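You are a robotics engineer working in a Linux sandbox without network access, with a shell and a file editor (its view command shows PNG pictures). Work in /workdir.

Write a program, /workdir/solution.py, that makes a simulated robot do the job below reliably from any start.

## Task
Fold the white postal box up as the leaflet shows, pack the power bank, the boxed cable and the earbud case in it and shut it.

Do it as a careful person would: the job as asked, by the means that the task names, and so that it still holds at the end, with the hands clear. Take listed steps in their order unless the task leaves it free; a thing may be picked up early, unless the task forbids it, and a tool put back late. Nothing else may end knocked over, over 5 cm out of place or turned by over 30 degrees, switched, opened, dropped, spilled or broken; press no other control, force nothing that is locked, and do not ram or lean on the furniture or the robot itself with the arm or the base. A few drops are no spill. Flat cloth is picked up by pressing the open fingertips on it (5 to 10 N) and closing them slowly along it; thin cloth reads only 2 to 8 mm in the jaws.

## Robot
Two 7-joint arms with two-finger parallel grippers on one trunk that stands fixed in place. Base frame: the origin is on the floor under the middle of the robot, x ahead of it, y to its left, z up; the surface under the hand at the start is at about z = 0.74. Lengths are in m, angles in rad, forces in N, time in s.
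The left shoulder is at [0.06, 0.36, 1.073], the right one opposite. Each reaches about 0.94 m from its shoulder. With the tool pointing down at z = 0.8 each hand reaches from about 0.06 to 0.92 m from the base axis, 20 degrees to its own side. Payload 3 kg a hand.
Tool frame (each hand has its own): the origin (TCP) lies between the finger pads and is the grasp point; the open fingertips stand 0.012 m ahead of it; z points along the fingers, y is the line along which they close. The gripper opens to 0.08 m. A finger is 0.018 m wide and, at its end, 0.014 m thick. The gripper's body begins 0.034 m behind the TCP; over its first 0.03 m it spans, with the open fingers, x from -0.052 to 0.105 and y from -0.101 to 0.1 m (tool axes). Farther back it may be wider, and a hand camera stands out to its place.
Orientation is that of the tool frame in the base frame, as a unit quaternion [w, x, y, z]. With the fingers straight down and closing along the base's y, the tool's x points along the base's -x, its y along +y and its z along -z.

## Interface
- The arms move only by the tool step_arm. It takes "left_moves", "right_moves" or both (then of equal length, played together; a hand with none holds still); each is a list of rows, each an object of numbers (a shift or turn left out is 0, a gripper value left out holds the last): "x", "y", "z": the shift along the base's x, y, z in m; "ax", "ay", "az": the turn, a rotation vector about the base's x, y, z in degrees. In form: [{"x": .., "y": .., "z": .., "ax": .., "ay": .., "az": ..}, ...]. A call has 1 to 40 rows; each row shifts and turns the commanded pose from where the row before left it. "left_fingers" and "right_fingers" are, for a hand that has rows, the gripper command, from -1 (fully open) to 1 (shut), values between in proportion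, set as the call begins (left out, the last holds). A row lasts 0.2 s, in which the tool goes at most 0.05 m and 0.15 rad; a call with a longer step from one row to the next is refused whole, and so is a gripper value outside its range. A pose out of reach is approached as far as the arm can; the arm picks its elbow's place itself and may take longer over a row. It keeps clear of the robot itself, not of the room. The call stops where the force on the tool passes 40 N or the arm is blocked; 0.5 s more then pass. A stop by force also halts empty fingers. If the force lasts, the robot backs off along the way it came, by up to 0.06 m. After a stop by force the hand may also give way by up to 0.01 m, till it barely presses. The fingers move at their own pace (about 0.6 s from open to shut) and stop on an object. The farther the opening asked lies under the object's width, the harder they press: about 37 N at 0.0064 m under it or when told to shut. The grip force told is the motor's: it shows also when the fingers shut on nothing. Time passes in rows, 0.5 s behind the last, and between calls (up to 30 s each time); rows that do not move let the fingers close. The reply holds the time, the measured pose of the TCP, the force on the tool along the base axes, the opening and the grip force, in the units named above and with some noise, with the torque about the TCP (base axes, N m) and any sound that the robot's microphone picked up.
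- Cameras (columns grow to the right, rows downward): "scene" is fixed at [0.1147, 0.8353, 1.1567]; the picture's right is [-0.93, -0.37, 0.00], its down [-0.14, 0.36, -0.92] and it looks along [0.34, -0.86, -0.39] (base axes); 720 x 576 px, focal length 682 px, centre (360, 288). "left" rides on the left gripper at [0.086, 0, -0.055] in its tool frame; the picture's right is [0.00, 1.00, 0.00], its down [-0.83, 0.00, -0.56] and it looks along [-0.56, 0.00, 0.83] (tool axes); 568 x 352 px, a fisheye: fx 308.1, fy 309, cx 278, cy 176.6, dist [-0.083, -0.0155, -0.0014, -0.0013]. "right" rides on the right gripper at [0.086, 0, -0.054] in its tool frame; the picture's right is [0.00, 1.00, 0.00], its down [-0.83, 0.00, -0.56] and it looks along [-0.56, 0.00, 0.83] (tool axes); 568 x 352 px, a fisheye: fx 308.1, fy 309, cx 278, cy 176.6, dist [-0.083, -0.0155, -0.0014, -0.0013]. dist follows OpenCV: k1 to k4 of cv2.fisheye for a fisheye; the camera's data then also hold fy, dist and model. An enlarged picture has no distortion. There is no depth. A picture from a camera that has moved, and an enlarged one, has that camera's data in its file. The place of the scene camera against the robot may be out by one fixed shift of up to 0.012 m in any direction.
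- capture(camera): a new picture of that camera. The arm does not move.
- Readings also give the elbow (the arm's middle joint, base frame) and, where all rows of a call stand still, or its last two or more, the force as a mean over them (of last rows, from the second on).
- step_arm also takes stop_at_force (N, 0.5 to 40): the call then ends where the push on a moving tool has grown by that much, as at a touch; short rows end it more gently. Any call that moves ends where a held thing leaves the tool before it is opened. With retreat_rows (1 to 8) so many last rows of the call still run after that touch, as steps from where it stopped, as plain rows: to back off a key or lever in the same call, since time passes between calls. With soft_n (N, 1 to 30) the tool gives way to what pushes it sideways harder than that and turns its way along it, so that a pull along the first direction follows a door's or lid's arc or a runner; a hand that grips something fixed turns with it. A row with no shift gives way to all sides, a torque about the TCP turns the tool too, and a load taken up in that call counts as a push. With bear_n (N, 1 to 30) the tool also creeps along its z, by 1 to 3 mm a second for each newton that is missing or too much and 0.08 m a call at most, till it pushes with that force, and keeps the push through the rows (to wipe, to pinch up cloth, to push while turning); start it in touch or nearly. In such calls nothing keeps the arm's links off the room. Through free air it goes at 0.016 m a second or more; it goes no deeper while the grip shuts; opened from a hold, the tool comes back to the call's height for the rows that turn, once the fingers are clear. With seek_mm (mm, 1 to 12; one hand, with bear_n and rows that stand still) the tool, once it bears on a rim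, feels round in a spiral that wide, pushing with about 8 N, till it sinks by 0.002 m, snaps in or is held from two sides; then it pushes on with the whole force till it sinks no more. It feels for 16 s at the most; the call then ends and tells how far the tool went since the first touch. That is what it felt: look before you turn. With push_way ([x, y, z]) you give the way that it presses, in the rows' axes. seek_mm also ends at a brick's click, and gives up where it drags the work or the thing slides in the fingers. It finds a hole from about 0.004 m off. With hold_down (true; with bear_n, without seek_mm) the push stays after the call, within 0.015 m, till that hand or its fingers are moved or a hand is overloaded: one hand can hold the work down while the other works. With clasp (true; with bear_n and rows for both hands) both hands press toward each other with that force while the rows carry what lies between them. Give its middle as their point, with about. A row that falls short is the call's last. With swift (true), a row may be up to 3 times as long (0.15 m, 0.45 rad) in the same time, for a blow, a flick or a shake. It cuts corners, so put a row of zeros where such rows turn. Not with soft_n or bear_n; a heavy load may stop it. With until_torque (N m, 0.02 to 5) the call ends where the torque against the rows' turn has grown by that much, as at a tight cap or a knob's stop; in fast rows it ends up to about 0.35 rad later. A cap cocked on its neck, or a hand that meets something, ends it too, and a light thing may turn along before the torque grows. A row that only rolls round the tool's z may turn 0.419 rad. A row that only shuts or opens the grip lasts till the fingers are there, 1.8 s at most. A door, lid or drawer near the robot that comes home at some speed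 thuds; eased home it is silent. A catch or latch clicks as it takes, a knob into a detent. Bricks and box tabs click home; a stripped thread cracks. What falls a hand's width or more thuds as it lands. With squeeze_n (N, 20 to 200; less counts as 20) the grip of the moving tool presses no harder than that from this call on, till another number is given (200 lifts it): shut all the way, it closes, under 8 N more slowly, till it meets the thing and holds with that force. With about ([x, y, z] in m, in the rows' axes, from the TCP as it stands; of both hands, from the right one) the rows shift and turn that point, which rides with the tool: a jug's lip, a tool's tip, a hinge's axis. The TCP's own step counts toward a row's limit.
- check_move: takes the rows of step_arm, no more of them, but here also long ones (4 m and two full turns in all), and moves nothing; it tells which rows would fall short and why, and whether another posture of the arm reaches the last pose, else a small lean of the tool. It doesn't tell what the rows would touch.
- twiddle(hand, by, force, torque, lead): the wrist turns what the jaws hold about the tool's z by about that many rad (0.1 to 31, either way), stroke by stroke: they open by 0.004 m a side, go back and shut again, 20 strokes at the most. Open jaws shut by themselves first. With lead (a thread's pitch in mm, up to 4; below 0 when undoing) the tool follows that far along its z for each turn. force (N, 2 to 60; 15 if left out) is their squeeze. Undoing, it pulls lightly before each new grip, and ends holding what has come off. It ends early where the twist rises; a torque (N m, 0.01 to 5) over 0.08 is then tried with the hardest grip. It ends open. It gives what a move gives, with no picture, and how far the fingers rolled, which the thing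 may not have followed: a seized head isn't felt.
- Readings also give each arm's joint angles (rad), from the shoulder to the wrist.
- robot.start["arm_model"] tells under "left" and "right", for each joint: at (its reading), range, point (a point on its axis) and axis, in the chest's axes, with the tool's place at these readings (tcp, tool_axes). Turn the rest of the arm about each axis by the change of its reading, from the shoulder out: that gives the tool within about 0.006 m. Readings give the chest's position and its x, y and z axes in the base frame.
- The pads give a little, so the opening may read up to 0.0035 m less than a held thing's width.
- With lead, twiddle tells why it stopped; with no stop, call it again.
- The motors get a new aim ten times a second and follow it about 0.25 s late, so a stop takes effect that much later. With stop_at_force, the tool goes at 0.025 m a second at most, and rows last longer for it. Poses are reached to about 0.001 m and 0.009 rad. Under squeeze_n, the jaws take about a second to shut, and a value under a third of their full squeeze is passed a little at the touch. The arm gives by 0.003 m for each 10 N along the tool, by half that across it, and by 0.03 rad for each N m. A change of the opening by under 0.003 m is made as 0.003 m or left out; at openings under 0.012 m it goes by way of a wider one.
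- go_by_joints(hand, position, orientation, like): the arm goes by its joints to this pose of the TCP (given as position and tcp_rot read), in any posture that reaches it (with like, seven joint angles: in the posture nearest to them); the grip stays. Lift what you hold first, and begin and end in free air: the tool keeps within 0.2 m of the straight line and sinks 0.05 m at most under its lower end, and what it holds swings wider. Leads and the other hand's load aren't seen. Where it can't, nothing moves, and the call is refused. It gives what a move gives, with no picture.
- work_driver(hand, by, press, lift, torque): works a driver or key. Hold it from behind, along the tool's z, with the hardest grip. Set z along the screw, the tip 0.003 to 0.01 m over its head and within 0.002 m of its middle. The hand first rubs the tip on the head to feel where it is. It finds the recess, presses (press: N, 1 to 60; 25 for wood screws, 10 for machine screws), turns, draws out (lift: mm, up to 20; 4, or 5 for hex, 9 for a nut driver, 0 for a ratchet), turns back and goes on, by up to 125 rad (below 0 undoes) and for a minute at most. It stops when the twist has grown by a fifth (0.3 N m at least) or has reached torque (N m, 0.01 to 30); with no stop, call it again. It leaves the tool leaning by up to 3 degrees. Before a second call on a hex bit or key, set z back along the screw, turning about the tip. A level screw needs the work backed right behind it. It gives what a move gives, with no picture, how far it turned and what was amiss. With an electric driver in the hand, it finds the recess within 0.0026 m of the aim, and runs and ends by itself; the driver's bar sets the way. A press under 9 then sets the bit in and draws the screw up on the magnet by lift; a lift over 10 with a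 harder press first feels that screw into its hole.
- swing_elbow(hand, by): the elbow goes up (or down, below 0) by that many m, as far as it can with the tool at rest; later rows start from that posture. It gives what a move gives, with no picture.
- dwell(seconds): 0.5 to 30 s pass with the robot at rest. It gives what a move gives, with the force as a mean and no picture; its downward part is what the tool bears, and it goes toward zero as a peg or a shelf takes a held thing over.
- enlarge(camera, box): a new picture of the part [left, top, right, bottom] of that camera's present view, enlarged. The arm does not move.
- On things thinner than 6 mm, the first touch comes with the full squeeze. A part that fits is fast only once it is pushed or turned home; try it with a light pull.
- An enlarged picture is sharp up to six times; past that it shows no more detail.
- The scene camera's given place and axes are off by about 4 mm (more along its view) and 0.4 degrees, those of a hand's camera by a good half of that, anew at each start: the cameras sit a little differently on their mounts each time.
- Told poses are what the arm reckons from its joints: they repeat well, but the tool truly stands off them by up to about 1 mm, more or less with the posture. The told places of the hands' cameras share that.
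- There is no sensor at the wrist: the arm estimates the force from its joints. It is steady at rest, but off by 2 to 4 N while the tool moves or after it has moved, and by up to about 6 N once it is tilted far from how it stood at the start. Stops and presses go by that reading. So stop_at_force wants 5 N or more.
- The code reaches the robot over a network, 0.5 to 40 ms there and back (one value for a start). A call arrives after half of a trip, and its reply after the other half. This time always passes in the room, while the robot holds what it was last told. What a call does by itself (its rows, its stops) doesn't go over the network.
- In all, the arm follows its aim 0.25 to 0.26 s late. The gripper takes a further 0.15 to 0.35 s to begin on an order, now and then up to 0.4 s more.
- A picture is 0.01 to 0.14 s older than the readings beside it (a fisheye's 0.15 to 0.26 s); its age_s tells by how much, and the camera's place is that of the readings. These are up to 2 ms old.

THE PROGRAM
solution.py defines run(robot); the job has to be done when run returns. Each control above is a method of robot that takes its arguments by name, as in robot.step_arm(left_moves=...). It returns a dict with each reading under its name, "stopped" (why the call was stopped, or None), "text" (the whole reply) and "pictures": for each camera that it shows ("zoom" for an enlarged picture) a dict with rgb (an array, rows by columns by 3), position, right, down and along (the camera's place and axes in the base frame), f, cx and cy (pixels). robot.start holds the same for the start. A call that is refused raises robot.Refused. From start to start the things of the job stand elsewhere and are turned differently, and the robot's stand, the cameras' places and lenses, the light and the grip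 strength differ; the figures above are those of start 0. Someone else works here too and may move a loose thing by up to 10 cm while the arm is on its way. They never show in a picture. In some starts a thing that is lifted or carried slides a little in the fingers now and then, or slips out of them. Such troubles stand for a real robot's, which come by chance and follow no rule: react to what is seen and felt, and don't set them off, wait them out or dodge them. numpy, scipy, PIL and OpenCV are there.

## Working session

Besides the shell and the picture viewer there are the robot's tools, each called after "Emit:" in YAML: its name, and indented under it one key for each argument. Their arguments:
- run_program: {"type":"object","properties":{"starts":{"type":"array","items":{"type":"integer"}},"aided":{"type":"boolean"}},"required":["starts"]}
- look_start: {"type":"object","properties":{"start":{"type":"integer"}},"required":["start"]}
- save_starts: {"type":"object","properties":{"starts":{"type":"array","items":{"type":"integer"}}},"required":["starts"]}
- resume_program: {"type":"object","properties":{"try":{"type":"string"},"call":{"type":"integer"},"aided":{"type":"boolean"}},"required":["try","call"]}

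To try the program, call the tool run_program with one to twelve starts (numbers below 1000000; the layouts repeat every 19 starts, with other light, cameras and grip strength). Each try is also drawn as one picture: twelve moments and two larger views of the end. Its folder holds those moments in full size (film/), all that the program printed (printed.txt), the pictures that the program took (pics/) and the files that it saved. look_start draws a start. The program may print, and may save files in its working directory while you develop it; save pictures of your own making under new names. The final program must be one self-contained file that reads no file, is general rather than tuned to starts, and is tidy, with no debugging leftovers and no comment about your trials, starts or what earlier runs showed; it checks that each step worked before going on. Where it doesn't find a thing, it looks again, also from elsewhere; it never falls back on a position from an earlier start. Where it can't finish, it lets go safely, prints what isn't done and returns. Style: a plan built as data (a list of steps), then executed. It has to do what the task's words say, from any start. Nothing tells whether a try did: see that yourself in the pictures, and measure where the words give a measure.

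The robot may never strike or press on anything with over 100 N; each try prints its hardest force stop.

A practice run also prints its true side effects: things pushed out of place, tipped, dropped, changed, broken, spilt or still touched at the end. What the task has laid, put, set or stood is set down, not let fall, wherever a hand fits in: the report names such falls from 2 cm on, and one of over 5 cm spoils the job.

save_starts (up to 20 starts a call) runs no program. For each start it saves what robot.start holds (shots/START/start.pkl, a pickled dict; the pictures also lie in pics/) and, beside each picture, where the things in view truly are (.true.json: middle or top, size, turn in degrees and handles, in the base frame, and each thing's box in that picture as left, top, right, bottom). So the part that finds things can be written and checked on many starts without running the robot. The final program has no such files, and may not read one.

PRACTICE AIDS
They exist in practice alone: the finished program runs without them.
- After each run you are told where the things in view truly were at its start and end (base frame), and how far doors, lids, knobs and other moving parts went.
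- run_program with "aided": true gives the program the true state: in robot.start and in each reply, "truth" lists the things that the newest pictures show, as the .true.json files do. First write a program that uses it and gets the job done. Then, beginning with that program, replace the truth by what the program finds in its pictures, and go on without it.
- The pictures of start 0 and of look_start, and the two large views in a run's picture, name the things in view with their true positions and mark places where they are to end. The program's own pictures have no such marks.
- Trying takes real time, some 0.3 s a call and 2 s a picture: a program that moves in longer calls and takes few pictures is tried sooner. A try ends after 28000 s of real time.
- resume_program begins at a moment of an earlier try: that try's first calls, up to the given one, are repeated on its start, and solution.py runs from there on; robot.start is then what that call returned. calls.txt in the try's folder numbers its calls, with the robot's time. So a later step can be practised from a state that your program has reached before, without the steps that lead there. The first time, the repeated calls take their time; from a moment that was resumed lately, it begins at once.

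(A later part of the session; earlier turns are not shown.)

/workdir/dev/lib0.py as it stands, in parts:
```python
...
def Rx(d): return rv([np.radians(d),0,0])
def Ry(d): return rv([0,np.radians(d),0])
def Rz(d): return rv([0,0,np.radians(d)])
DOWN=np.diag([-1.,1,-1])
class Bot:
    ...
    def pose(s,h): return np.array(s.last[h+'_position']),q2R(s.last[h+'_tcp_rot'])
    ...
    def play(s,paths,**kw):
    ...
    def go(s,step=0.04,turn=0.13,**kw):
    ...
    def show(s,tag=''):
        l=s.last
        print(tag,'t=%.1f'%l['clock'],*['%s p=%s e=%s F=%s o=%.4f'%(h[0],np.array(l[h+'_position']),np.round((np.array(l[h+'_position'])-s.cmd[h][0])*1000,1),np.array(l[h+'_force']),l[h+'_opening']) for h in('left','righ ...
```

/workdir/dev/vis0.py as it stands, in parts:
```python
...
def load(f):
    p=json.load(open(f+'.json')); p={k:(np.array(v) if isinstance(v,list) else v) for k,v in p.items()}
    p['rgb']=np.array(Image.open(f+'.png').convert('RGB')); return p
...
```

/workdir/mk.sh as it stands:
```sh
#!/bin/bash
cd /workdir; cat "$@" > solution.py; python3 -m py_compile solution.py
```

View /workdir/pics/t.png

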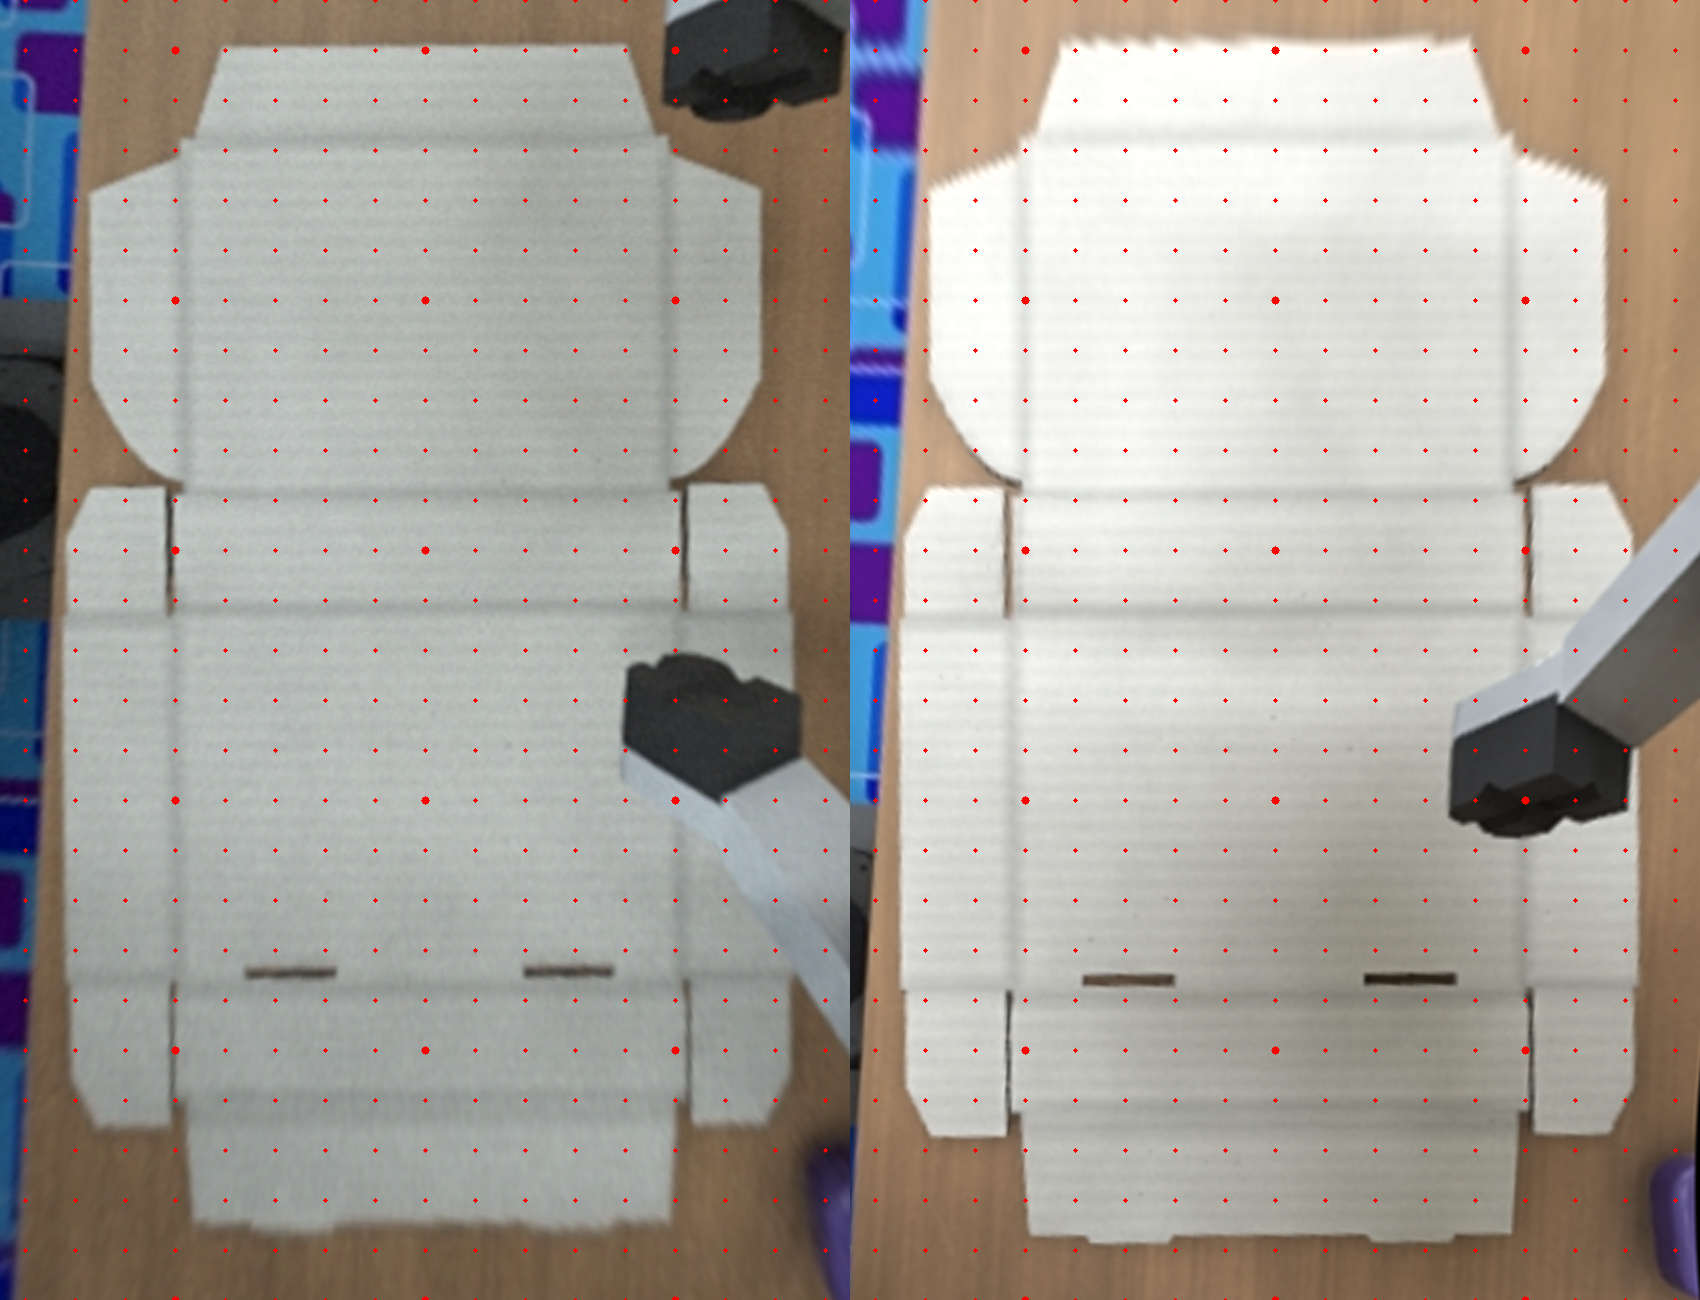

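```bash
cd /workdir; cat > dev/piv.py <<'E'
import json,numpy as np,collections
acc=collections.defaultdict(list)
for s in range(19):
    th={}
    for c in ['scene','left','right']:
        for t in json.load(open(f'../shots/{s}/pics/000_{c}.true.json'))['things']: th[t['name']]=t
    c=np.array(th['white postal box']['centre'][:2])
    far=[k for k in th if k.endswith('lid flap') or k.endswith(' lid')][0]
    n=[k for k in th if k.endswith('inner wall') or k.endswith('wall top')][0]
    d=np.array(th[far]['pivot'][:2])-np.array(th[n]['pivot'][:2]); d/=np.linalg.norm(d); X=np.array([d[1],-d[0]])
    for k,t in th.items():
        if 'pivot' in t:
            acc[k[17:]].append([v for q in (t['pivot'],t['centre']) for v in ((np.array(q[:2])-c)@X,(np.array(q[:2])-c)@d)])
for k,v in acc.items(): print(k,len(v),np.round(np.mean(v,0)*1000,1),np.round(np.std(v,0)*1000,1))
E
cd dev; python3 piv.py
cat >> lib0.py <<'E'
PARTS={}
def look(b,cams=('scene',),tag=''):
    T={}
    for c in cams:
        r=b.r.capture(camera=c)
        for t in r.get('truth',[]): T[t['name']]=t
    bx=T.get('white postal box')
    print(tag,'box',bx and (bx['centre'],bx['yaw'],bx['tilt']),{k[17:]:t['now'] for k,t in T.items() if 'now' in t and abs(t['now'])>0.5})
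    return T
def boxframe(T):
    c=np.array(T['white postal box']['centre']); c[2]=0.74
    yaw=T['white postal box']['yaw']
    return c,Rz(yaw)
E
cat > e2.py <<'E'
def run(robot):
    b=Bot(robot)
    T={t['name']:t for t in robot.start['truth']}
    c,B=boxframe(T)
    def P(x,y,z,R):  # fingertip at box coords
        R=B@R
        return (c+B@np.array([x,y,z])-0.012*R[:,2],R)
    RL=Rx(-25)@Rz(-90)@DOWN
    RR=DOWN
    b.go(left=P(-0.02,0.085,0.15,RL),right=P(0.17,-0.02,0.2,RR),right_fingers=1)
    b.go(left=P(-0.02,0.085,0.015,RL),right=P(0.165,-0.02,0.01,RR)); b.show('above')
    r=b.go(left=P(-0.02,0.085,0.015,RL),bear_n=15,hold_down=True); b.show('hold'); print(r['text'][:300])
    for z in (0.004,0.002,0.001,0.0,-0.001,-0.002,0.0003):
        b.go(right=P(0.165,-0.02,z,RR)); b.show('z%g'%z)
    for x in (0.158,0.156,0.155,0.154,0.153,0.152):
        b.go(right=P(x,-0.02,0.0003,RR)); b.show('x%g'%x)
    L=0.0445-0.003
    def arc(a):
        a=np.radians(a); return P(0.1018+0.0085+L*np.cos(a),-0.02,0.0003+L*np.sin(a),RR)
    for a in (5,10,20,40):
        b.go(right=arc(a),step=0.002); b.show('a%g'%a); look(b)
E
cd ..; ./mk.sh dev/lib0.py dev/e2.py
```

```text
inner wall 19 [-0.000e+00 -1.285e+02 -1.000e-01 -1.506e+02] [0.3 0.4 0.5 0.4]
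wall top 18 [-2.000e-01 -1.216e+02 -1.000e-01 -1.252e+02] [0.6 0.4 0.5 0.5]
front wall 15 [ -0.1 -76.6   0.  -99.4] [0.4 0.5 0.4 0.4]
right front ear 13 [ 124.7  -73.1  124.1 -101.8] [0.4 0.4 0.3 0.5]
right lid wing 17 [ 97.  193.4 114.  196.3] [0.4 0.5 0.5 0.4]
left front ear 12 [-124.7  -73.1 -124.1 -101.7] [0.4 0.5 0.6 0.4]
right back ear 15 [124.7  73.1 123.9  98.6] [0.4 0.5 0.5 0.6]
right side 12 [ 1.017e+02 -2.000e-01  1.241e+02 -1.000e-01] [0.4 0.4 0.4 0.3]
lid 19 [  0.  121.6  -0.  193.3] [0.3 0.5 0.5 0.4]
lid flap 17 [1.000e-01 2.645e+02 1.000e-01 2.828e+02] [0.5 0.4 0.4 0.4]
back wall 16 [-0.  76.6  0.  99.3] [0.4 0.4 0.4 0.4]
left lid wing 11 [ -97.1  193.1 -114.1  196.2] [0.4 0.4 0.6 0.3]
left back ear 8 [-124.9   73.1 -124.    98.5] [0.2 0.4 0.5 0.3]
left side 8 [-101.4   -0.2 -124.1    0. ] [0.4 0.5 0.4 0.5]
```

Emit:
run_program:
  starts: [1]
  aided: true

```text
start 1: the program ran to its end; ended at 21 s after 24 calls; force stops 0; side effects: post box back is still touched; picture: runs/004_start1/film.png
truly, at the start (base frame, m): white postal box middle [0.493, 0.02, 0.741], turned -6.0 degrees; power bank middle [0.368, 0.373, 0.75], turned -45.0 degrees; white postal box inside top [0.493, 0.021, 0.743], turned -6.0 degrees; boxed cable middle [0.436, -0.239, 0.75], turned -109.0 degrees; earbud case middle [0.62, -0.185, 0.75], turned 48.0 degrees; white postal box lid middle [0.514, 0.212, 0.741], turned to 0.0 degrees (shut 90.0, open 0.0); white postal box lid flap middle [0.524, 0.301, 0.741], turned to 0.0 degrees (shut 90.0, open 0.0); white postal box right lid wing middle [0.628, 0.202, 0.741], turned to 0.0 degrees (shut 90.0, open 0.0); white postal box back wall middle [0.504, 0.118, 0.741], turned to -0.0 degrees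 (shut 90.0, open 0.0); white postal box left lid wing middle [0.401, 0.227, 0.741], turned to 0.0 degrees (shut 90.0, open 0.0); white postal box right back ear middle [0.627, 0.104, 0.741], turned to 0.0 degrees (shut 90.0, open 0.0); white postal box left back ear middle [0.381, 0.131, 0.741], turned to 0.0 degrees (shut 90.0, open 0.0); white postal box inner wall middle [0.476, -0.13, 0.741], turned to 0.0 degrees (shut 90.0, open 0.0); white postal box wall top middle [0.479, -0.105, 0.741], turned to -0.0 degrees (shut 90.0, open 0.0); box leaflet middle [0.815, 0.132, 0.873], turned -88.0 degrees; white postal box front wall middle [0.482, -0.079, 0.741], turned to -0.0 degrees (shut 90.0, open 0.0)
truly, at the end (base frame, m): white postal box middle [0.492, 0.017, 0.742], turned -7.0 degrees; power bank middle [0.368, 0.373, 0.75], turned -45.0 degrees; white postal box inside top [0.492, 0.019, 0.743], turned -7.0 degrees; boxed cable middle [0.436, -0.239, 0.75], turned -109.0 degrees; earbud case middle [0.62, -0.185, 0.75], turned 48.0 degrees; white postal box back wall middle [0.504, 0.116, 0.741], turned to 0.0 degrees (shut 90.0, open 0.0); white postal box right side middle [0.615, 0.002, 0.742], turned to 0.6 degrees (shut 90.0, open 0.0); white postal box right front ear middle [0.602, -0.099, 0.742], turned to -0.0 degrees (shut 90.0, open 0.0); white postal box left back ear middle [0.381, 0.13, 0.742], turned to 1.2 degrees (shut 90.0, open 0.0); white postal box lid middle [0.516, 0.209, 0.741], turned to 0.0 degrees (shut 90.0, open 0.0); white postal box right back ear middle [0.627, 0.1, 0.742], turned to 1.3 degrees (shut 90.0, open 0.0); white postal box left side middle [0.369, 0.032, 0.742], turned to 0.0 degrees (shut 90.0, open 0.0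); white postal box left lid wing middle [0.403, 0.226, 0.742], turned to 0.0 degrees (shut 90.0, open 0.0); white postal box front wall middle [0.48, -0.081, 0.742], turned to 0.0 degrees (shut 90.0, open 0.0); white postal box right lid wing middle [0.629, 0.198, 0.742], turned to 0.0 degrees (shut 90.0, open 0.0); white postal box wall top middle [0.476, -0.107, 0.742], turned to -0.0 degrees (shut 90.0, open 0.0)
truly, parts that move: white postal box lid turns from 90 (shut) to 0 (open) degrees: 0 at the start, 0 to 0 on the way, 0 at the end; white postal box lid flap turns from 90 (shut) to 0 (open) degrees: 0 at the start, 0 to 0 on the way, 0 at the end; white postal box right lid wing turns from 90 (shut) to 0 (open) degrees: 0 at the start, 0 to 0 on the way, 0 at the end; white postal box back wall turns from 90 (shut) to 0 (open) degrees: -0 at the start, -0 to 2 on the way, 0 at the end; white postal box left lid wing turns from 90 (shut) to 0 (open) degrees: 0 at the start, 0 to 0 on the way, 0 at the end; white postal box right back ear turns from 90 (shut) to 0 (open) degrees: 0 at the start, 0 to 1.6 on the way, 1.3 at the end; white postal box left back ear turns from 90 (shut) to 0 (open) degrees: 0 at the start, 0 to 1.9 on the way, 1.2 at the end; white postal box inner wall turns from 90 (shut) to 0 (open) degrees: 0 at the start, 0 to 0 on the way, 0 at the end
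 l p=[0.4821 0.1063 0.7575] e=[-0.4 -5.4 -8.4] F=[-3.3  2.9 15.3] o=0.0799 r p=[ 0.6549 -0.0178  0.7524] e=[-0.1 -0.7  1.4] F=[1.6 0.  2.1] o=0.0000
z-0.002 t=10.0 l p=[0.4821 0.1063 0.7575] e=[-0.4 -5.4 -8.4] F=[-3.1  2.9 15.1] o=0.0799 r p=[ 0.6549 -0.0178  0.7523] e=[-0.1 -0.7  2.3] F=[ 0.9 -0.4  4.7] o=0.0000
z0.0003 t=10.7 l p=[0.4821 0.1063 0.7575] e=[-0.4 -5.4 -8.4] F=[-3.2  2.9 14.9] o=0.0799 r p=[ 0.6546 -0.0179  0.7524] e=[-0.4 -0.8  0.1] F=[1.4 0.  1.3] o=0.0000
x0.158 t=11.4 l p=[0.4821 0.1063 0.7575] e=[-0.4 -5.4 -8.4] F=[-2.5  2.5 13.9] o=0.0799 r p=[ 0.6478 -0.017   0.7524] e=[-0.2 -0.6  0.1] F=[ 1.9 -0.1  0. ] o=0.0000
x0.156 t=12.1 l p=[0.4821 0.1063 0.7575] e=[-0.4 -5.4 -8.4] F=[-3.1  2.9 15. ] o=0.0799 r p=[ 0.6465 -0.0172  0.7532] e=[ 0.4 -1.   0.9] F=[ 3.5 -0.7  0.1] o=0.0000
x0.155 t=12.9 l p=[0.4821 0.1062 0.7575] e=[-0.4 -5.5 -8.4] F=[-3.5  2.9 15.3] o=0.0799 r p=[ 0.6464 -0.0172  0.753 ] e=[ 1.3 -1.1  0.7] F=[ 5.3 -0.7  0.7] o=0.0000
x0.154 t=13.6 l p=[0.4822 0.1059 0.7577] e=[-0.3 -5.8 -8.2] F=[-3.4  2.7 15.4] o=0.0799 r p=[ 0.646  -0.0177  0.7535] e=[ 1.9 -1.7  1.2] F=[ 6.8 -1.4 -0.6] o=0.0000
x0.153 t=14.3 l p=[0.4819 0.1058 0.7577] e=[-0.6 -5.9 -8.2] F=[-4.2  2.9 15.5] o=0.0799 r p=[ 0.6454 -0.0184  0.7534] e=[ 2.3 -2.5  1.1] F=[ 8.8 -1.3  0. ] o=0.0000
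x0.152 t=15.0 l p=[0.4819 0.1058 0.7577] e=[-0.6 -5.9 -8.2] F=[-4.4  2.9 15.7] o=0.0799 r p=[ 0.6453 -0.0184  0.7534] e=[ 3.2 -2.6  1.1] F=[ 9.4 -2.1  0.2] o=0.0000
a5 t=16.0 l p=[0.4815 0.1057 0.7574] e=[-1.  -6.  -8.5] F=[-5.   2.6 15.9] o=0.0799 r p=[ 0.6443 -0.0188  0.7563] e=[ 2.6 -3.1  0.4] F=[ 9.4 -2.5 -2. ] o=0.0000
 box ([0.492, 0.017, 0.742], -7.0, 0) {'right side': 2.7}
a10 t=16.9 l p=[0.4813 0.1057 0.7573] e=[-1.2 -6.  -8.6] F=[-5.2  2.7 16. ] o=0.0799 r p=[ 0.6438 -0.0188  0.7599] e=[ 2.5 -3.1  0.4] F=[ 9.6 -2.9 -2.7] o=0.0000
 box ([0.492, 0.017, 0.744], -7.0, 2) {'back wall': 2.0, 'right side': 4.1, 'left back ear': 1.9, 'right back ear': 1.6}
a20 t=18.3 l p=[0.4812 0.1055 0.7574] e=[-1.3 -6.2 -8.5] F=[-5.1  1.9 15.6] o=0.0799 r p=[ 0.6392 -0.017   0.7665] e=[-0.2 -1.5  0. ] F=[ 1.2 -0.5 -1.6] o=0.0000
 box ([0.492, 0.017, 0.742], -7.0, 0) {'right side': 0.6, 'left back ear': 1.2, 'right back ear': 1.3}
a40 t=20.5 l p=[0.4813 0.1055 0.7574] e=[-1.2 -6.2 -8.5] F=[-4.8  2.3 15.9] o=0.0799 r p=[ 0.6319 -0.0159  0.7796] e=[-0.3 -1.2  0.6] F=[ 1.4  0.1 -1.6] o=0.0000
 box ([0.492, 0.017, 0.742], -7.0, 0) {'right side': 0.6, 'left back ear': 1.2, 'right back ear': 1.3}
```

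```bash
cd /workdir; head -8 runs/004_start1/printed.txt | cut -c1-400; tail -3 runs/004_start1/calls.txt
```

```text
above t=4.9 l p=[0.482  0.1109 0.7648] e=[-0.5 -0.8 -1.1] F=[-0.8 -0.9  0.2] o=0.0799 r p=[ 0.6555 -0.0182  0.7628] e=[ 0.5 -1.1  0.8] F=[0.2 0.7 1. ] o=0.0000
hold t=5.6 l p=[0.4812 0.1086 0.7603] e=[-1.3 -3.1 -5.6] F=[-1.3 -0.1 -0.5] o=0.0799 r p=[ 0.655  -0.0183  0.7625] e=[-0.  -1.2  0.5] F=[0.4 0.7 0.5] o=0.0000
clock: 5.6
left_position: [0.4812, 0.1086, 0.7603]
left_tcp_rot: [0.144, 0.726, 0.653, -0.161]
left_force: [-1.3, -0.1, -0.5]
left_still pressing with: 15
left_wrist_torque: [-0.15, -0.01, 0.17]
22 18.3 s capture
23 20.5 s step_arm
24 20.5 s capture
```

View /workdir/runs/004_start1/film.png

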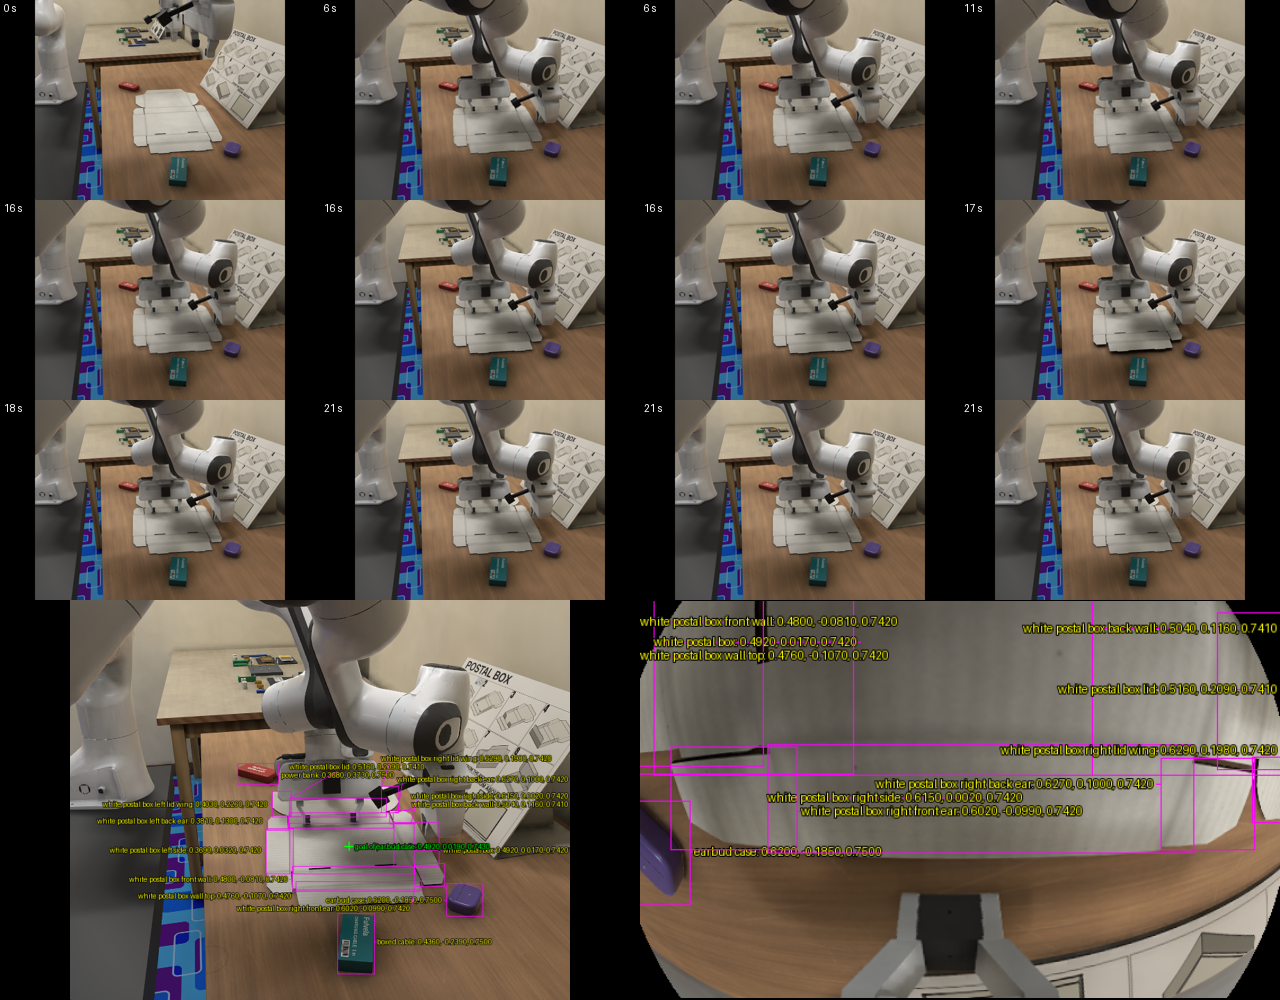

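```bash
cd /workdir/dev; cat > e2.py <<'E'
def run(robot):
    b=Bot(robot)
    T={t['name']:t for t in robot.start['truth']}
    c,B=boxframe(T)
    def P(x,y,z,R):  # fingertip at box coords
        R=B@R
        return (c+B@np.array([x,y,z])-0.012*R[:,2],R)
    def sh(t):
        l=b.last; print(t,'tip',np.round(1000*(B.T@(np.array(l['right_position'])-c)-[0,0,0.012]),1),'FR',B.T@l['right_force'],'FL',B.T@l['left_force'])
    RL=Rx(-25)@Rz(-90)@DOWN
    RR=DOWN
    b.go(left=P(0.0,0.05,0.15,RL),right=P(0.17,-0.04,0.2,RR),right_fingers=1)
    b.go(left=P(0.0,0.05,0.008,RL),right=P(0.165,-0.04,0.01,RR))
    r=b.play({'left':[b.cmd['left']]*5},bear_n=25,hold_down=True); b.show('hold')
    b.go(right=[P(0.165,-0.04,0.0003,RR),P(0.158,-0.04,0.0003,RR)],step=0.005); sh('near')
    b.go(right=P(0.151,-0.04,0.0003,RR),step=0.002); sh('push')
    L=0.0445-0.004
    def arc(a):
        a=np.radians(a); return P(0.1018+0.0085+L*np.cos(a),-0.04,0.0003+L*np.sin(a),RR)
    for a in (4,8,12,16,22,30,40,50):
        b.go(right=arc(a),step=0.002); sh('a%g'%a); look(b,['right'])
E
cd ..; ./mk.sh dev/lib0.py dev/e2.py
```

```text
(no output)
```

Emit:
run_program:
  starts: [1]
  aided: true

```text
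start 1: the program ran to its end; ended at 18 s after 21 calls; force stops 0; side effects: post box is still touched; picture: runs/005_start1/film.png
truly, at the start (base frame, m): white postal box middle [0.493, 0.02, 0.741], turned -6.0 degrees; power bank middle [0.368, 0.373, 0.75], turned -45.0 degrees; white postal box inside top [0.493, 0.021, 0.743], turned -6.0 degrees; boxed cable middle [0.436, -0.239, 0.75], turned -109.0 degrees; earbud case middle [0.62, -0.185, 0.75], turned 48.0 degrees; white postal box lid middle [0.514, 0.212, 0.741], turned to 0.0 degrees (shut 90.0, open 0.0); white postal box lid flap middle [0.524, 0.301, 0.741], turned to 0.0 degrees (shut 90.0, open 0.0); white postal box right lid wing middle [0.628, 0.202, 0.741], turned to 0.0 degrees (shut 90.0, open 0.0); white postal box back wall middle [0.504, 0.118, 0.741], turned to -0.0 degrees (shut 90.0, open 0.0); white postal box left lid wing middle [0.401, 0.227, 0.741], turned to 0.0 degrees (shut 90.0, open 0.0); white postal box right back ear middle [0.627, 0.104, 0.741], turned to 0.0 degrees (shut 90.0, open 0.0); white postal box left back ear middle [0.381, 0.131, 0.741], turned to 0.0 degrees (shut 90.0, open 0.0); white postal box inner wall middle [0.476, -0.13, 0.741], turned to 0.0 degrees (shut 90.0, open 0.0); white postal box wall top middle [0.479, -0.105, 0.741], turned to -0.0 degrees (shut 90.0, open 0.0); box leaflet middle [0.815, 0.132, 0.873], turned -88.0 degrees; white postal box front wall middle [0.482, -0.079, 0.741], turned to -0.0 degrees (shut 90.0, open 0.0)
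truly, at the end (base frame, m): white postal box middle [0.494, 0.017, 0.741], turned -7.0 degrees; power bank middle [0.368, 0.373, 0.75], turned -45.0 degrees; white postal box inside top [0.494, 0.018, 0.743], turned -7.0 degrees; boxed cable middle [0.436, -0.239, 0.75], turned -109.0 degrees; earbud case middle [0.62, -0.185, 0.75], turned 48.0 degrees; white postal box back wall middle [0.505, 0.115, 0.742], turned to 0.0 degrees (shut 90.0, open 0.0); white postal box right side middle [0.617, 0.002, 0.742], turned to 0.8 degrees (shut 90.0, open 0.0); white postal box right front ear middle [0.605, -0.099, 0.742], turned to 0.0 degrees (shut 90.0, open 0.0); white postal box left back ear middle [0.382, 0.129, 0.742], turned to 0.0 degrees (shut 90.0, open 0.0); white postal box right back ear middle [0.628, 0.1, 0.742], turned to 0.0 degrees (shut 90.0, open 0.0); white postal box left side middle [0.37, 0.031, 0.742], turned to 0.0 degrees (shut 90.0, open 0.0); white postal box lid middle [0.516, 0.208, 0.742], turned to -0.0 degrees (shut 90.0, open 0.0); white postal box front wall middle [0.482, -0.082, 0.742], turned to 0.0 degrees (shut 90.0, open 0.0); white postal box wall top middle [0.479, -0.108, 0.742], turned to -0.0 degrees (shut 90.0, open 0.0); white postal box left lid wing middle [0.403, 0.225, 0.742], turned to 0.0 degrees (shut 90.0, open 0.0); white postal box right lid wing middle [0.63, 0.198, 0.742], turned to 0.0 degrees (shut 90.0, open 0.0)
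truly, parts that move: white postal box lid turns from 90 (shut) to 0 (open) degrees: 0 at the start, 0 to 0 on the way, -0 at the end; white postal box lid flap turns from 90 (shut) to 0 (open) degrees: 0 at the start, 0 to 0 on the way, 0 at the end; white postal box right lid wing turns from 90 (shut) to 0 (open) degrees: 0 at the start, 0 to 0 on the way, 0 at the end; white postal box back wall turns from 90 (shut) to 0 (open) degrees: -0 at the start, -0 to -0 on the way, 0 at the end; white postal box left lid wing turns from 90 (shut) to 0 (open) degrees: 0 at the start, 0 to 0 on the way, 0 at the end; white postal box right back ear turns from 90 (shut) to 0 (open) degrees: 0 at the start, 0 to 0 on the way, 0 at the end; white postal box left back ear turns from 90 (shut) to 0 (open) degrees: 0 at the start, 0 to 0 on the way, 0 at the end; white postal box inner wall turns from 90 (shut) to 0 (open) degrees: 0 at the start, 0 to 0 on the way, 0 at the end
hold t=6.4 l p=[0.4992 0.0731 0.7573] e=[ 0.4 -1.7 -1.6] F=[-5.8  6.4 24.9] o=0.0799 r p=[ 0.6526 -0.0376  0.7629] e=[-0.3 -0.6  0.9] F=[0.2 0.6 0.8] o=0.0000
near tip [157.7 -39.9   0.9] FR [ 1.8636  1.4025 -0.1   ] FL [-6.4109  6.4653 25.3   ]
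push tip [155.6 -41.7   2.1] FR [10.165   0.8673 -0.2   ] FL [-6.9345  5.7064 25.1   ]
a4 tip [155.2 -41.9   4.2] FR [10.5156  0.4014 -2.    ] FL [-6.746   5.8268 25.7   ]
 box ([0.493, 0.017, 0.741], -7.0, 0) {'right side': 3.8}
a8 tip [150.5 -40.2   6.6] FR [ 1.6961  1.0832 -0.5   ] FL [-5.8668  5.1148 24.5   ]
 box ([0.493, 0.017, 0.741], -7.0, 0) {'right side': 0.8}
a12 tip [149.8 -40.6   9. ] FR [ 1.6384  0.675  -1.    ] FL [-5.647   4.9368 24.8   ]
 box ([0.493, 0.017, 0.741], -7.0, 0) {'right side': 0.8}
a16 tip [149.5 -40.8  12.2] FR [ 1.2406  0.6331 -1.2   ] FL [-5.6574  5.0362 24.8   ]
 box ([0.493, 0.017, 0.741], -7.0, 0) {'right side': 0.8}
a22 tip [148.4 -40.9  15.7] FR [ 1.1412  0.6227 -1.6   ] FL [-5.6156  4.6384 25.1   ]
 box ([0.493, 0.017, 0.741], -7.0, 0) {'right side': 0.8}
a30 tip [146.  -40.4  21.2] FR [ 1.6698  0.3766 -1.2   ] FL [-4.6474  4.0363 24.3   ]
 box ([0.493, 0.017, 0.741], -7.0, 0) {'right side': 0.8}
a40 tip [141.8 -40.3  26.1] FR [ 1.5231 -0.1416 -0.8   ] FL [-6.1601  4.0784 25.    ]
 box ([0.493, 0.017, 0.741], -7.0, 0) {'right side': 0.8}
a50 tip [136.7 -40.2  31.8] FR [ 0.2879  0.1308 -1.8   ] FL [-4.9197  2.8011 23.9   ]
 box ([0.494, 0.017, 0.741], -7.0, 0) {'right side': 0.8}
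```

```bash
cd /workdir/dev; cat > e2.py <<'E'
def run(robot):
    b=Bot(robot)
    T={t['name']:t for t in robot.start['truth']}
    c,B=boxframe(T)
    def P(x,y,z,R,off=(0,0,0.012)):  # tool point at box coords
        R=B@R
        return (c+B@np.array([x,y,z])-R@np.array(off),R)
    def sh(t,off):
        l=b.last; p,R=b.pose('right'); print(t,'tip',np.round(1000*(B.T@(p+R@off-c)),1),'rot',np.round(np.degrees(B.T@Rot.from_matrix(R@b.cmd['right'][1].T).as_rotvec()),2),'FR',np.round(B.T@l['right_force'],1),'FL',np.round(B.T@l['left_force'],1))
    RL=Rx(-25)@Rz(-90)@DOWN
    RR=Ry(3)@Rz(90)@DOWN   # tool y -> -X ; camera toward -Y
    off=np.array([0,-0.04,0.012])
    Q=lambda x,z:P(x,-0.04,z,RR,off)
    b.go(left=P(0.0,0.05,0.15,RL),right=Q(0.165,0.2))
    b.go(left=P(0.0,0.05,0.008,RL),right=Q(0.156,0.01))
    r=b.play({'left':[b.cmd['left']]*5},bear_n=25,hold_down=True); b.show('hold')
    b.go(right=[Q(0.156,-0.0005),Q(0.152,-0.0005)],step=0.005); sh('near',off)
    for x in (0.148,0.146,0.144,0.142):
        b.go(right=Q(x,-0.0005),step=0.002); sh('push',off)
    L=0.0445-0.004
    def arc(a):
        a=np.radians(a); return Q(0.1018+L*np.cos(a),-0.0005+L*np.sin(a))
    for a in (3,6,9,12,16,22,30,40,50):
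        b.go(right=arc(a),step=0.002); sh('a%g'%a,off); look(b,['scene'])
E
cd ..; ./mk.sh dev/lib0.py dev/e2.py
```

```text
(no output)
```

Emit:
run_program:
  starts: [1]
  aided: true

```text
start 1: the program ran to its end; ended at 22 s after 26 calls; force stops 0; side effects: post box is still touched; picture: runs/006_start1/film.png
truly, at the start (base frame, m): white postal box middle [0.493, 0.02, 0.741], turned -6.0 degrees; power bank middle [0.368, 0.373, 0.75], turned -45.0 degrees; white postal box inside top [0.493, 0.021, 0.743], turned -6.0 degrees; boxed cable middle [0.436, -0.239, 0.75], turned -109.0 degrees; earbud case middle [0.62, -0.185, 0.75], turned 48.0 degrees; white postal box lid middle [0.514, 0.212, 0.741], turned to 0.0 degrees (shut 90.0, open 0.0); white postal box lid flap middle [0.524, 0.301, 0.741], turned to 0.0 degrees (shut 90.0, open 0.0); white postal box right lid wing middle [0.628, 0.202, 0.741], turned to 0.0 degrees (shut 90.0, open 0.0); white postal box back wall middle [0.504, 0.118, 0.741], turned to -0.0 degrees (shut 90.0, open 0.0); white postal box left lid wing middle [0.401, 0.227, 0.741], turned to 0.0 degrees (shut 90.0, open 0.0); white postal box right back ear middle [0.627, 0.104, 0.741], turned to 0.0 degrees (shut 90.0, open 0.0); white postal box left back ear middle [0.381, 0.131, 0.741], turned to 0.0 degrees (shut 90.0, open 0.0); white postal box inner wall middle [0.476, -0.13, 0.741], turned to 0.0 degrees (shut 90.0, open 0.0); white postal box wall top middle [0.479, -0.105, 0.741], turned to -0.0 degrees (shut 90.0, open 0.0); box leaflet middle [0.815, 0.132, 0.873], turned -88.0 degrees; white postal box front wall middle [0.482, -0.079, 0.741], turned to -0.0 degrees (shut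 90.0, open 0.0)
truly, at the end (base frame, m): white postal box middle [0.493, 0.016, 0.741], turned -7.0 degrees; power bank middle [0.368, 0.373, 0.75], turned -45.0 degrees; white postal box inside top [0.493, 0.018, 0.743], turned -7.0 degrees; boxed cable middle [0.436, -0.239, 0.75], turned -109.0 degrees; earbud case middle [0.62, -0.185, 0.75], turned 48.0 degrees; white postal box back wall middle [0.505, 0.115, 0.742], turned to 0.0 degrees (shut 90.0, open 0.0); white postal box right side middle [0.616, 0.001, 0.742], turned to 1.6 degrees (shut 90.0, open 0.0); white postal box right front ear middle [0.604, -0.1, 0.742], turned to 0.0 degrees (shut 90.0, open 0.0); white postal box front wall middle [0.481, -0.082, 0.742], turned to 0.0 degrees (shut 90.0, open 0.0); white postal box left back ear middle [0.382, 0.129, 0.742], turned to 0.0 degrees (shut 90.0, open 0.0); white postal box right back ear middle [0.628, 0.099, 0.742], turned to 0.0 degrees (shut 90.0, open 0.0); white postal box wall top middle [0.478, -0.108, 0.742], turned to -0.0 degrees (shut 90.0, open 0.0); white postal box left side middle [0.37, 0.031, 0.742], turned to 0.0 degrees (shut 90.0, open 0.0); white postal box lid middle [0.516, 0.208, 0.742], turned to -0.0 degrees (shut 90.0, open 0.0); white postal box inner wall middle [0.475, -0.133, 0.742], turned to -0.0 degrees (shut 90.0, open 0.0); white postal box left lid wing middle [0.403, 0.225, 0.742], turned to 0.0 degrees (shut 90.0, open 0.0)
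truly, parts that move: white postal box lid turns from 90 (shut) to 0 (open) degrees: 0 at the start, 0 to 0 on the way, -0 at the end; white postal box lid flap turns from 90 (shut) to 0 (open) degrees: 0 at the start, 0 to 0 on the way, 0 at the end; white postal box right lid wing turns from 90 (shut) to 0 (open) degrees: 0 at the start, 0 to 0 on the way, 0 at the end; white postal box back wall turns from 90 (shut) to 0 (open) degrees: -0 at the start, -0 to -0 on the way, 0 at the end; white postal box left lid wing turns from 90 (shut) to 0 (open) degrees: 0 at the start, 0 to 0 on the way, 0 at the end; white postal box right back ear turns from 90 (shut) to 0 (open) degrees: 0 at the start, 0 to 0 on the way, 0 at the end; white postal box left back ear turns from 90 (shut) to 0 (open) degrees: 0 at the start, 0 to 0 on the way, 0 at the end; white postal box inner wall turns from 90 (shut) to 0 (open) degrees: 0 at the start, 0 to 0 on the way, -0 at the end
hold t=6.7 l p=[0.4994 0.0727 0.7574] e=[ 0.6 -2.1 -1.5] F=[-4.7  7.6 23.7] o=0.0799 r p=[ 0.6051 -0.0327  0.7649] e=[ 0.2 -0.7  0.8] F=[ 1.3  0.5 -0.6] o=0.0799
near tip [152.8 -40.8   0.9] rot [-0.06 -0.33 -0.16] FR [2.9 0.7 0.8] FL [-5.   6.5 23.1]
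push tip [149.2 -40.9   0.9] rot [-0.06 -0.33 -0.16] FR [4.3 0.3 1. ] FL [-4.9  6.4 23.4]
push tip [147.6 -40.9   0.9] rot [-0.06 -0.33 -0.16] FR [6.1 0.  0.9] FL [-5.4  7.2 23.8]
push tip [147.1 -41.6   0.9] rot [-0.14 -0.41 -0.32] FR [10.3  0.3 -0.5] FL [-5.6  6.4 24. ]
push tip [146.5 -42.8   1. ] rot [-0.22 -0.49 -0.4 ] FR [12.8  0.2 -0.3] FL [-5.9  5.1 24. ]
a3 tip [145.9 -43.1   3.2] rot [-0.15 -0.41 -0.41] FR [12.6 -0.5 -2. ] FL [-6.4  4.9 26. ]
 box ([0.493, 0.017, 0.741], -7.0, 0) {'right side': 2.9}
a6 tip [145.8 -43.2   3.9] rot [-0.16 -0.25 -0.48] FR [10.2 -2.2 -2.5] FL [-6.4  5.2 26.3]
 box ([0.493, 0.017, 0.741], -7.0, 0) {'right side': 4.1}
a9 tip [145.6 -43.3   6.2] rot [-0.32 -0.26 -0.48] FR [10.5 -2.1 -3.1] FL [-6.6  5.  26.1]
 box ([0.493, 0.017, 0.741], -7.0, 0) {'right side': 7.0}
a12 tip [145.  -43.4   8.4] rot [-0.32 -0.26 -0.64] FR [12.7 -1.8 -2.9] FL [-6.9  4.8 26.2]
 box ([0.493, 0.017, 0.741], -7.0, 0) {'right side': 9.8}
a16 tip [144.7 -43.6  10.7] rot [-0.32 -0.26 -0.64] FR [12.4 -2.2 -3. ] FL [-7.3  4.9 26.3]
 box ([0.493, 0.017, 0.741], -7.0, 0) {'right side': 12.6}
a22 tip [139.3 -41.   15.2] rot [-0.16 -0.09 -0.16] FR [ 0.3 -0.3 -1.1] FL [-6.7  4.6 26.1]
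 box ([0.492, 0.017, 0.741], -7.0, 0) {'right side': 1.6}
a30 tip [136.8 -40.9  20.4] rot [-0.08 -0.   -0.16] FR [ 0.4  0.  -1. ] FL [-5.9  3.7 25.2]
 box ([0.493, 0.016, 0.741], -7.0, 0) {'right side': 1.6}
a40 tip [133.1 -41.4  26.3] rot [-0.16 -0.09 -0.16] FR [ 1.3  0.1 -1.9] FL [-6.   4.2 25.7]
 box ([0.493, 0.016, 0.741], -7.0, 0) {'right side': 1.6}
a50 tip [128.  -41.1  30.6] rot [-0.08  0.   -0.08] FR [ 1.3 -0.4 -2.3] FL [-5.5  3.4 25.6]
 box ([0.493, 0.016, 0.741], -7.0, 0) {'right side': 1.6}
```

```bash
cd /workdir/dev; cat > e2.py <<'E'
def run(robot):
    b=Bot(robot)
    T={t['name']:t for t in robot.start['truth']}
    c,B=boxframe(T)
    def P(x,y,z,R,off=(0,0,0.012)):  # tool point at box coords
        R=B@R
        return (c+B@np.array([x,y,z])-R@np.array(off),R)
    def sh(t,off):
        l=b.last; p,R=b.pose('right'); print(t,'tip',np.round(1000*(B.T@(p+R@off-c)),1),'FR',np.round(B.T@l['right_force'],1),end=' ')
    RL=Rx(-25)@Rz(-90)@DOWN
    RR=Ry(3.5)@Rx(25)@Rz(90)@DOWN   # tool y -> -X ; camera toward -Y
    off=np.array([0.0085,-0.04,0.0112])
    Q=lambda x,z:P(x,-0.04,z,RR,off)
    b.go(left=P(0.0,0.05,0.15,RL),right=Q(0.165,0.2))
    b.go(left=P(0.0,0.05,0.008,RL),right=Q(0.156,0.01))
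    r=b.play({'left':[b.cmd['left']]*5},bear_n=28,hold_down=True); b.show('hold')
    for z in (0.002,0.001,0,-0.001,-0.002):
        b.go(right=Q(0.153,z),step=0.005); sh('z%g'%z,off); print()
    b.go(right=Q(0.141,-0.0015),step=0.002); sh('push',off); print()
    L=0.0445-0.005
    def arc(a):
        a=np.radians(a); return Q(0.1018+L*np.cos(a),-0.0015+L*np.sin(a))
    for a in (6,12,18,24,30,40):
        b.go(right=arc(a),step=0.002); sh('a%g'%a,off); look(b,['scene'])
    def push(a):
        r=np.radians(a)
        if a<=90: return Q(0.1018+0.045*np.cos(r)+0.0015*np.sin(r),0.0014+0.045*np.sin(r)-0.008)
        return Q(0.1018+0.037*np.cos(r)+0.0015*np.sin(r),0.0014+0.037*np.sin(r)-0.0015*np.cos(r))
    cur=40
    for a in (50,70,90,110,130,150):
        b.go(right=[push(k) for k in range(cur+5,a+1,5)],step=0.005); sh('p%g'%a,off); look(b,['scene'])
        cur=max(a-60,15)
        b.go(right=[push(k) for k in range(a-5,cur-1,-5)],step=0.005); sh('  back%g'%cur,off); look(b,['scene'])
E
cd ..; ./mk.sh dev/lib0.py dev/e2.py
```

```text
(no output)
```

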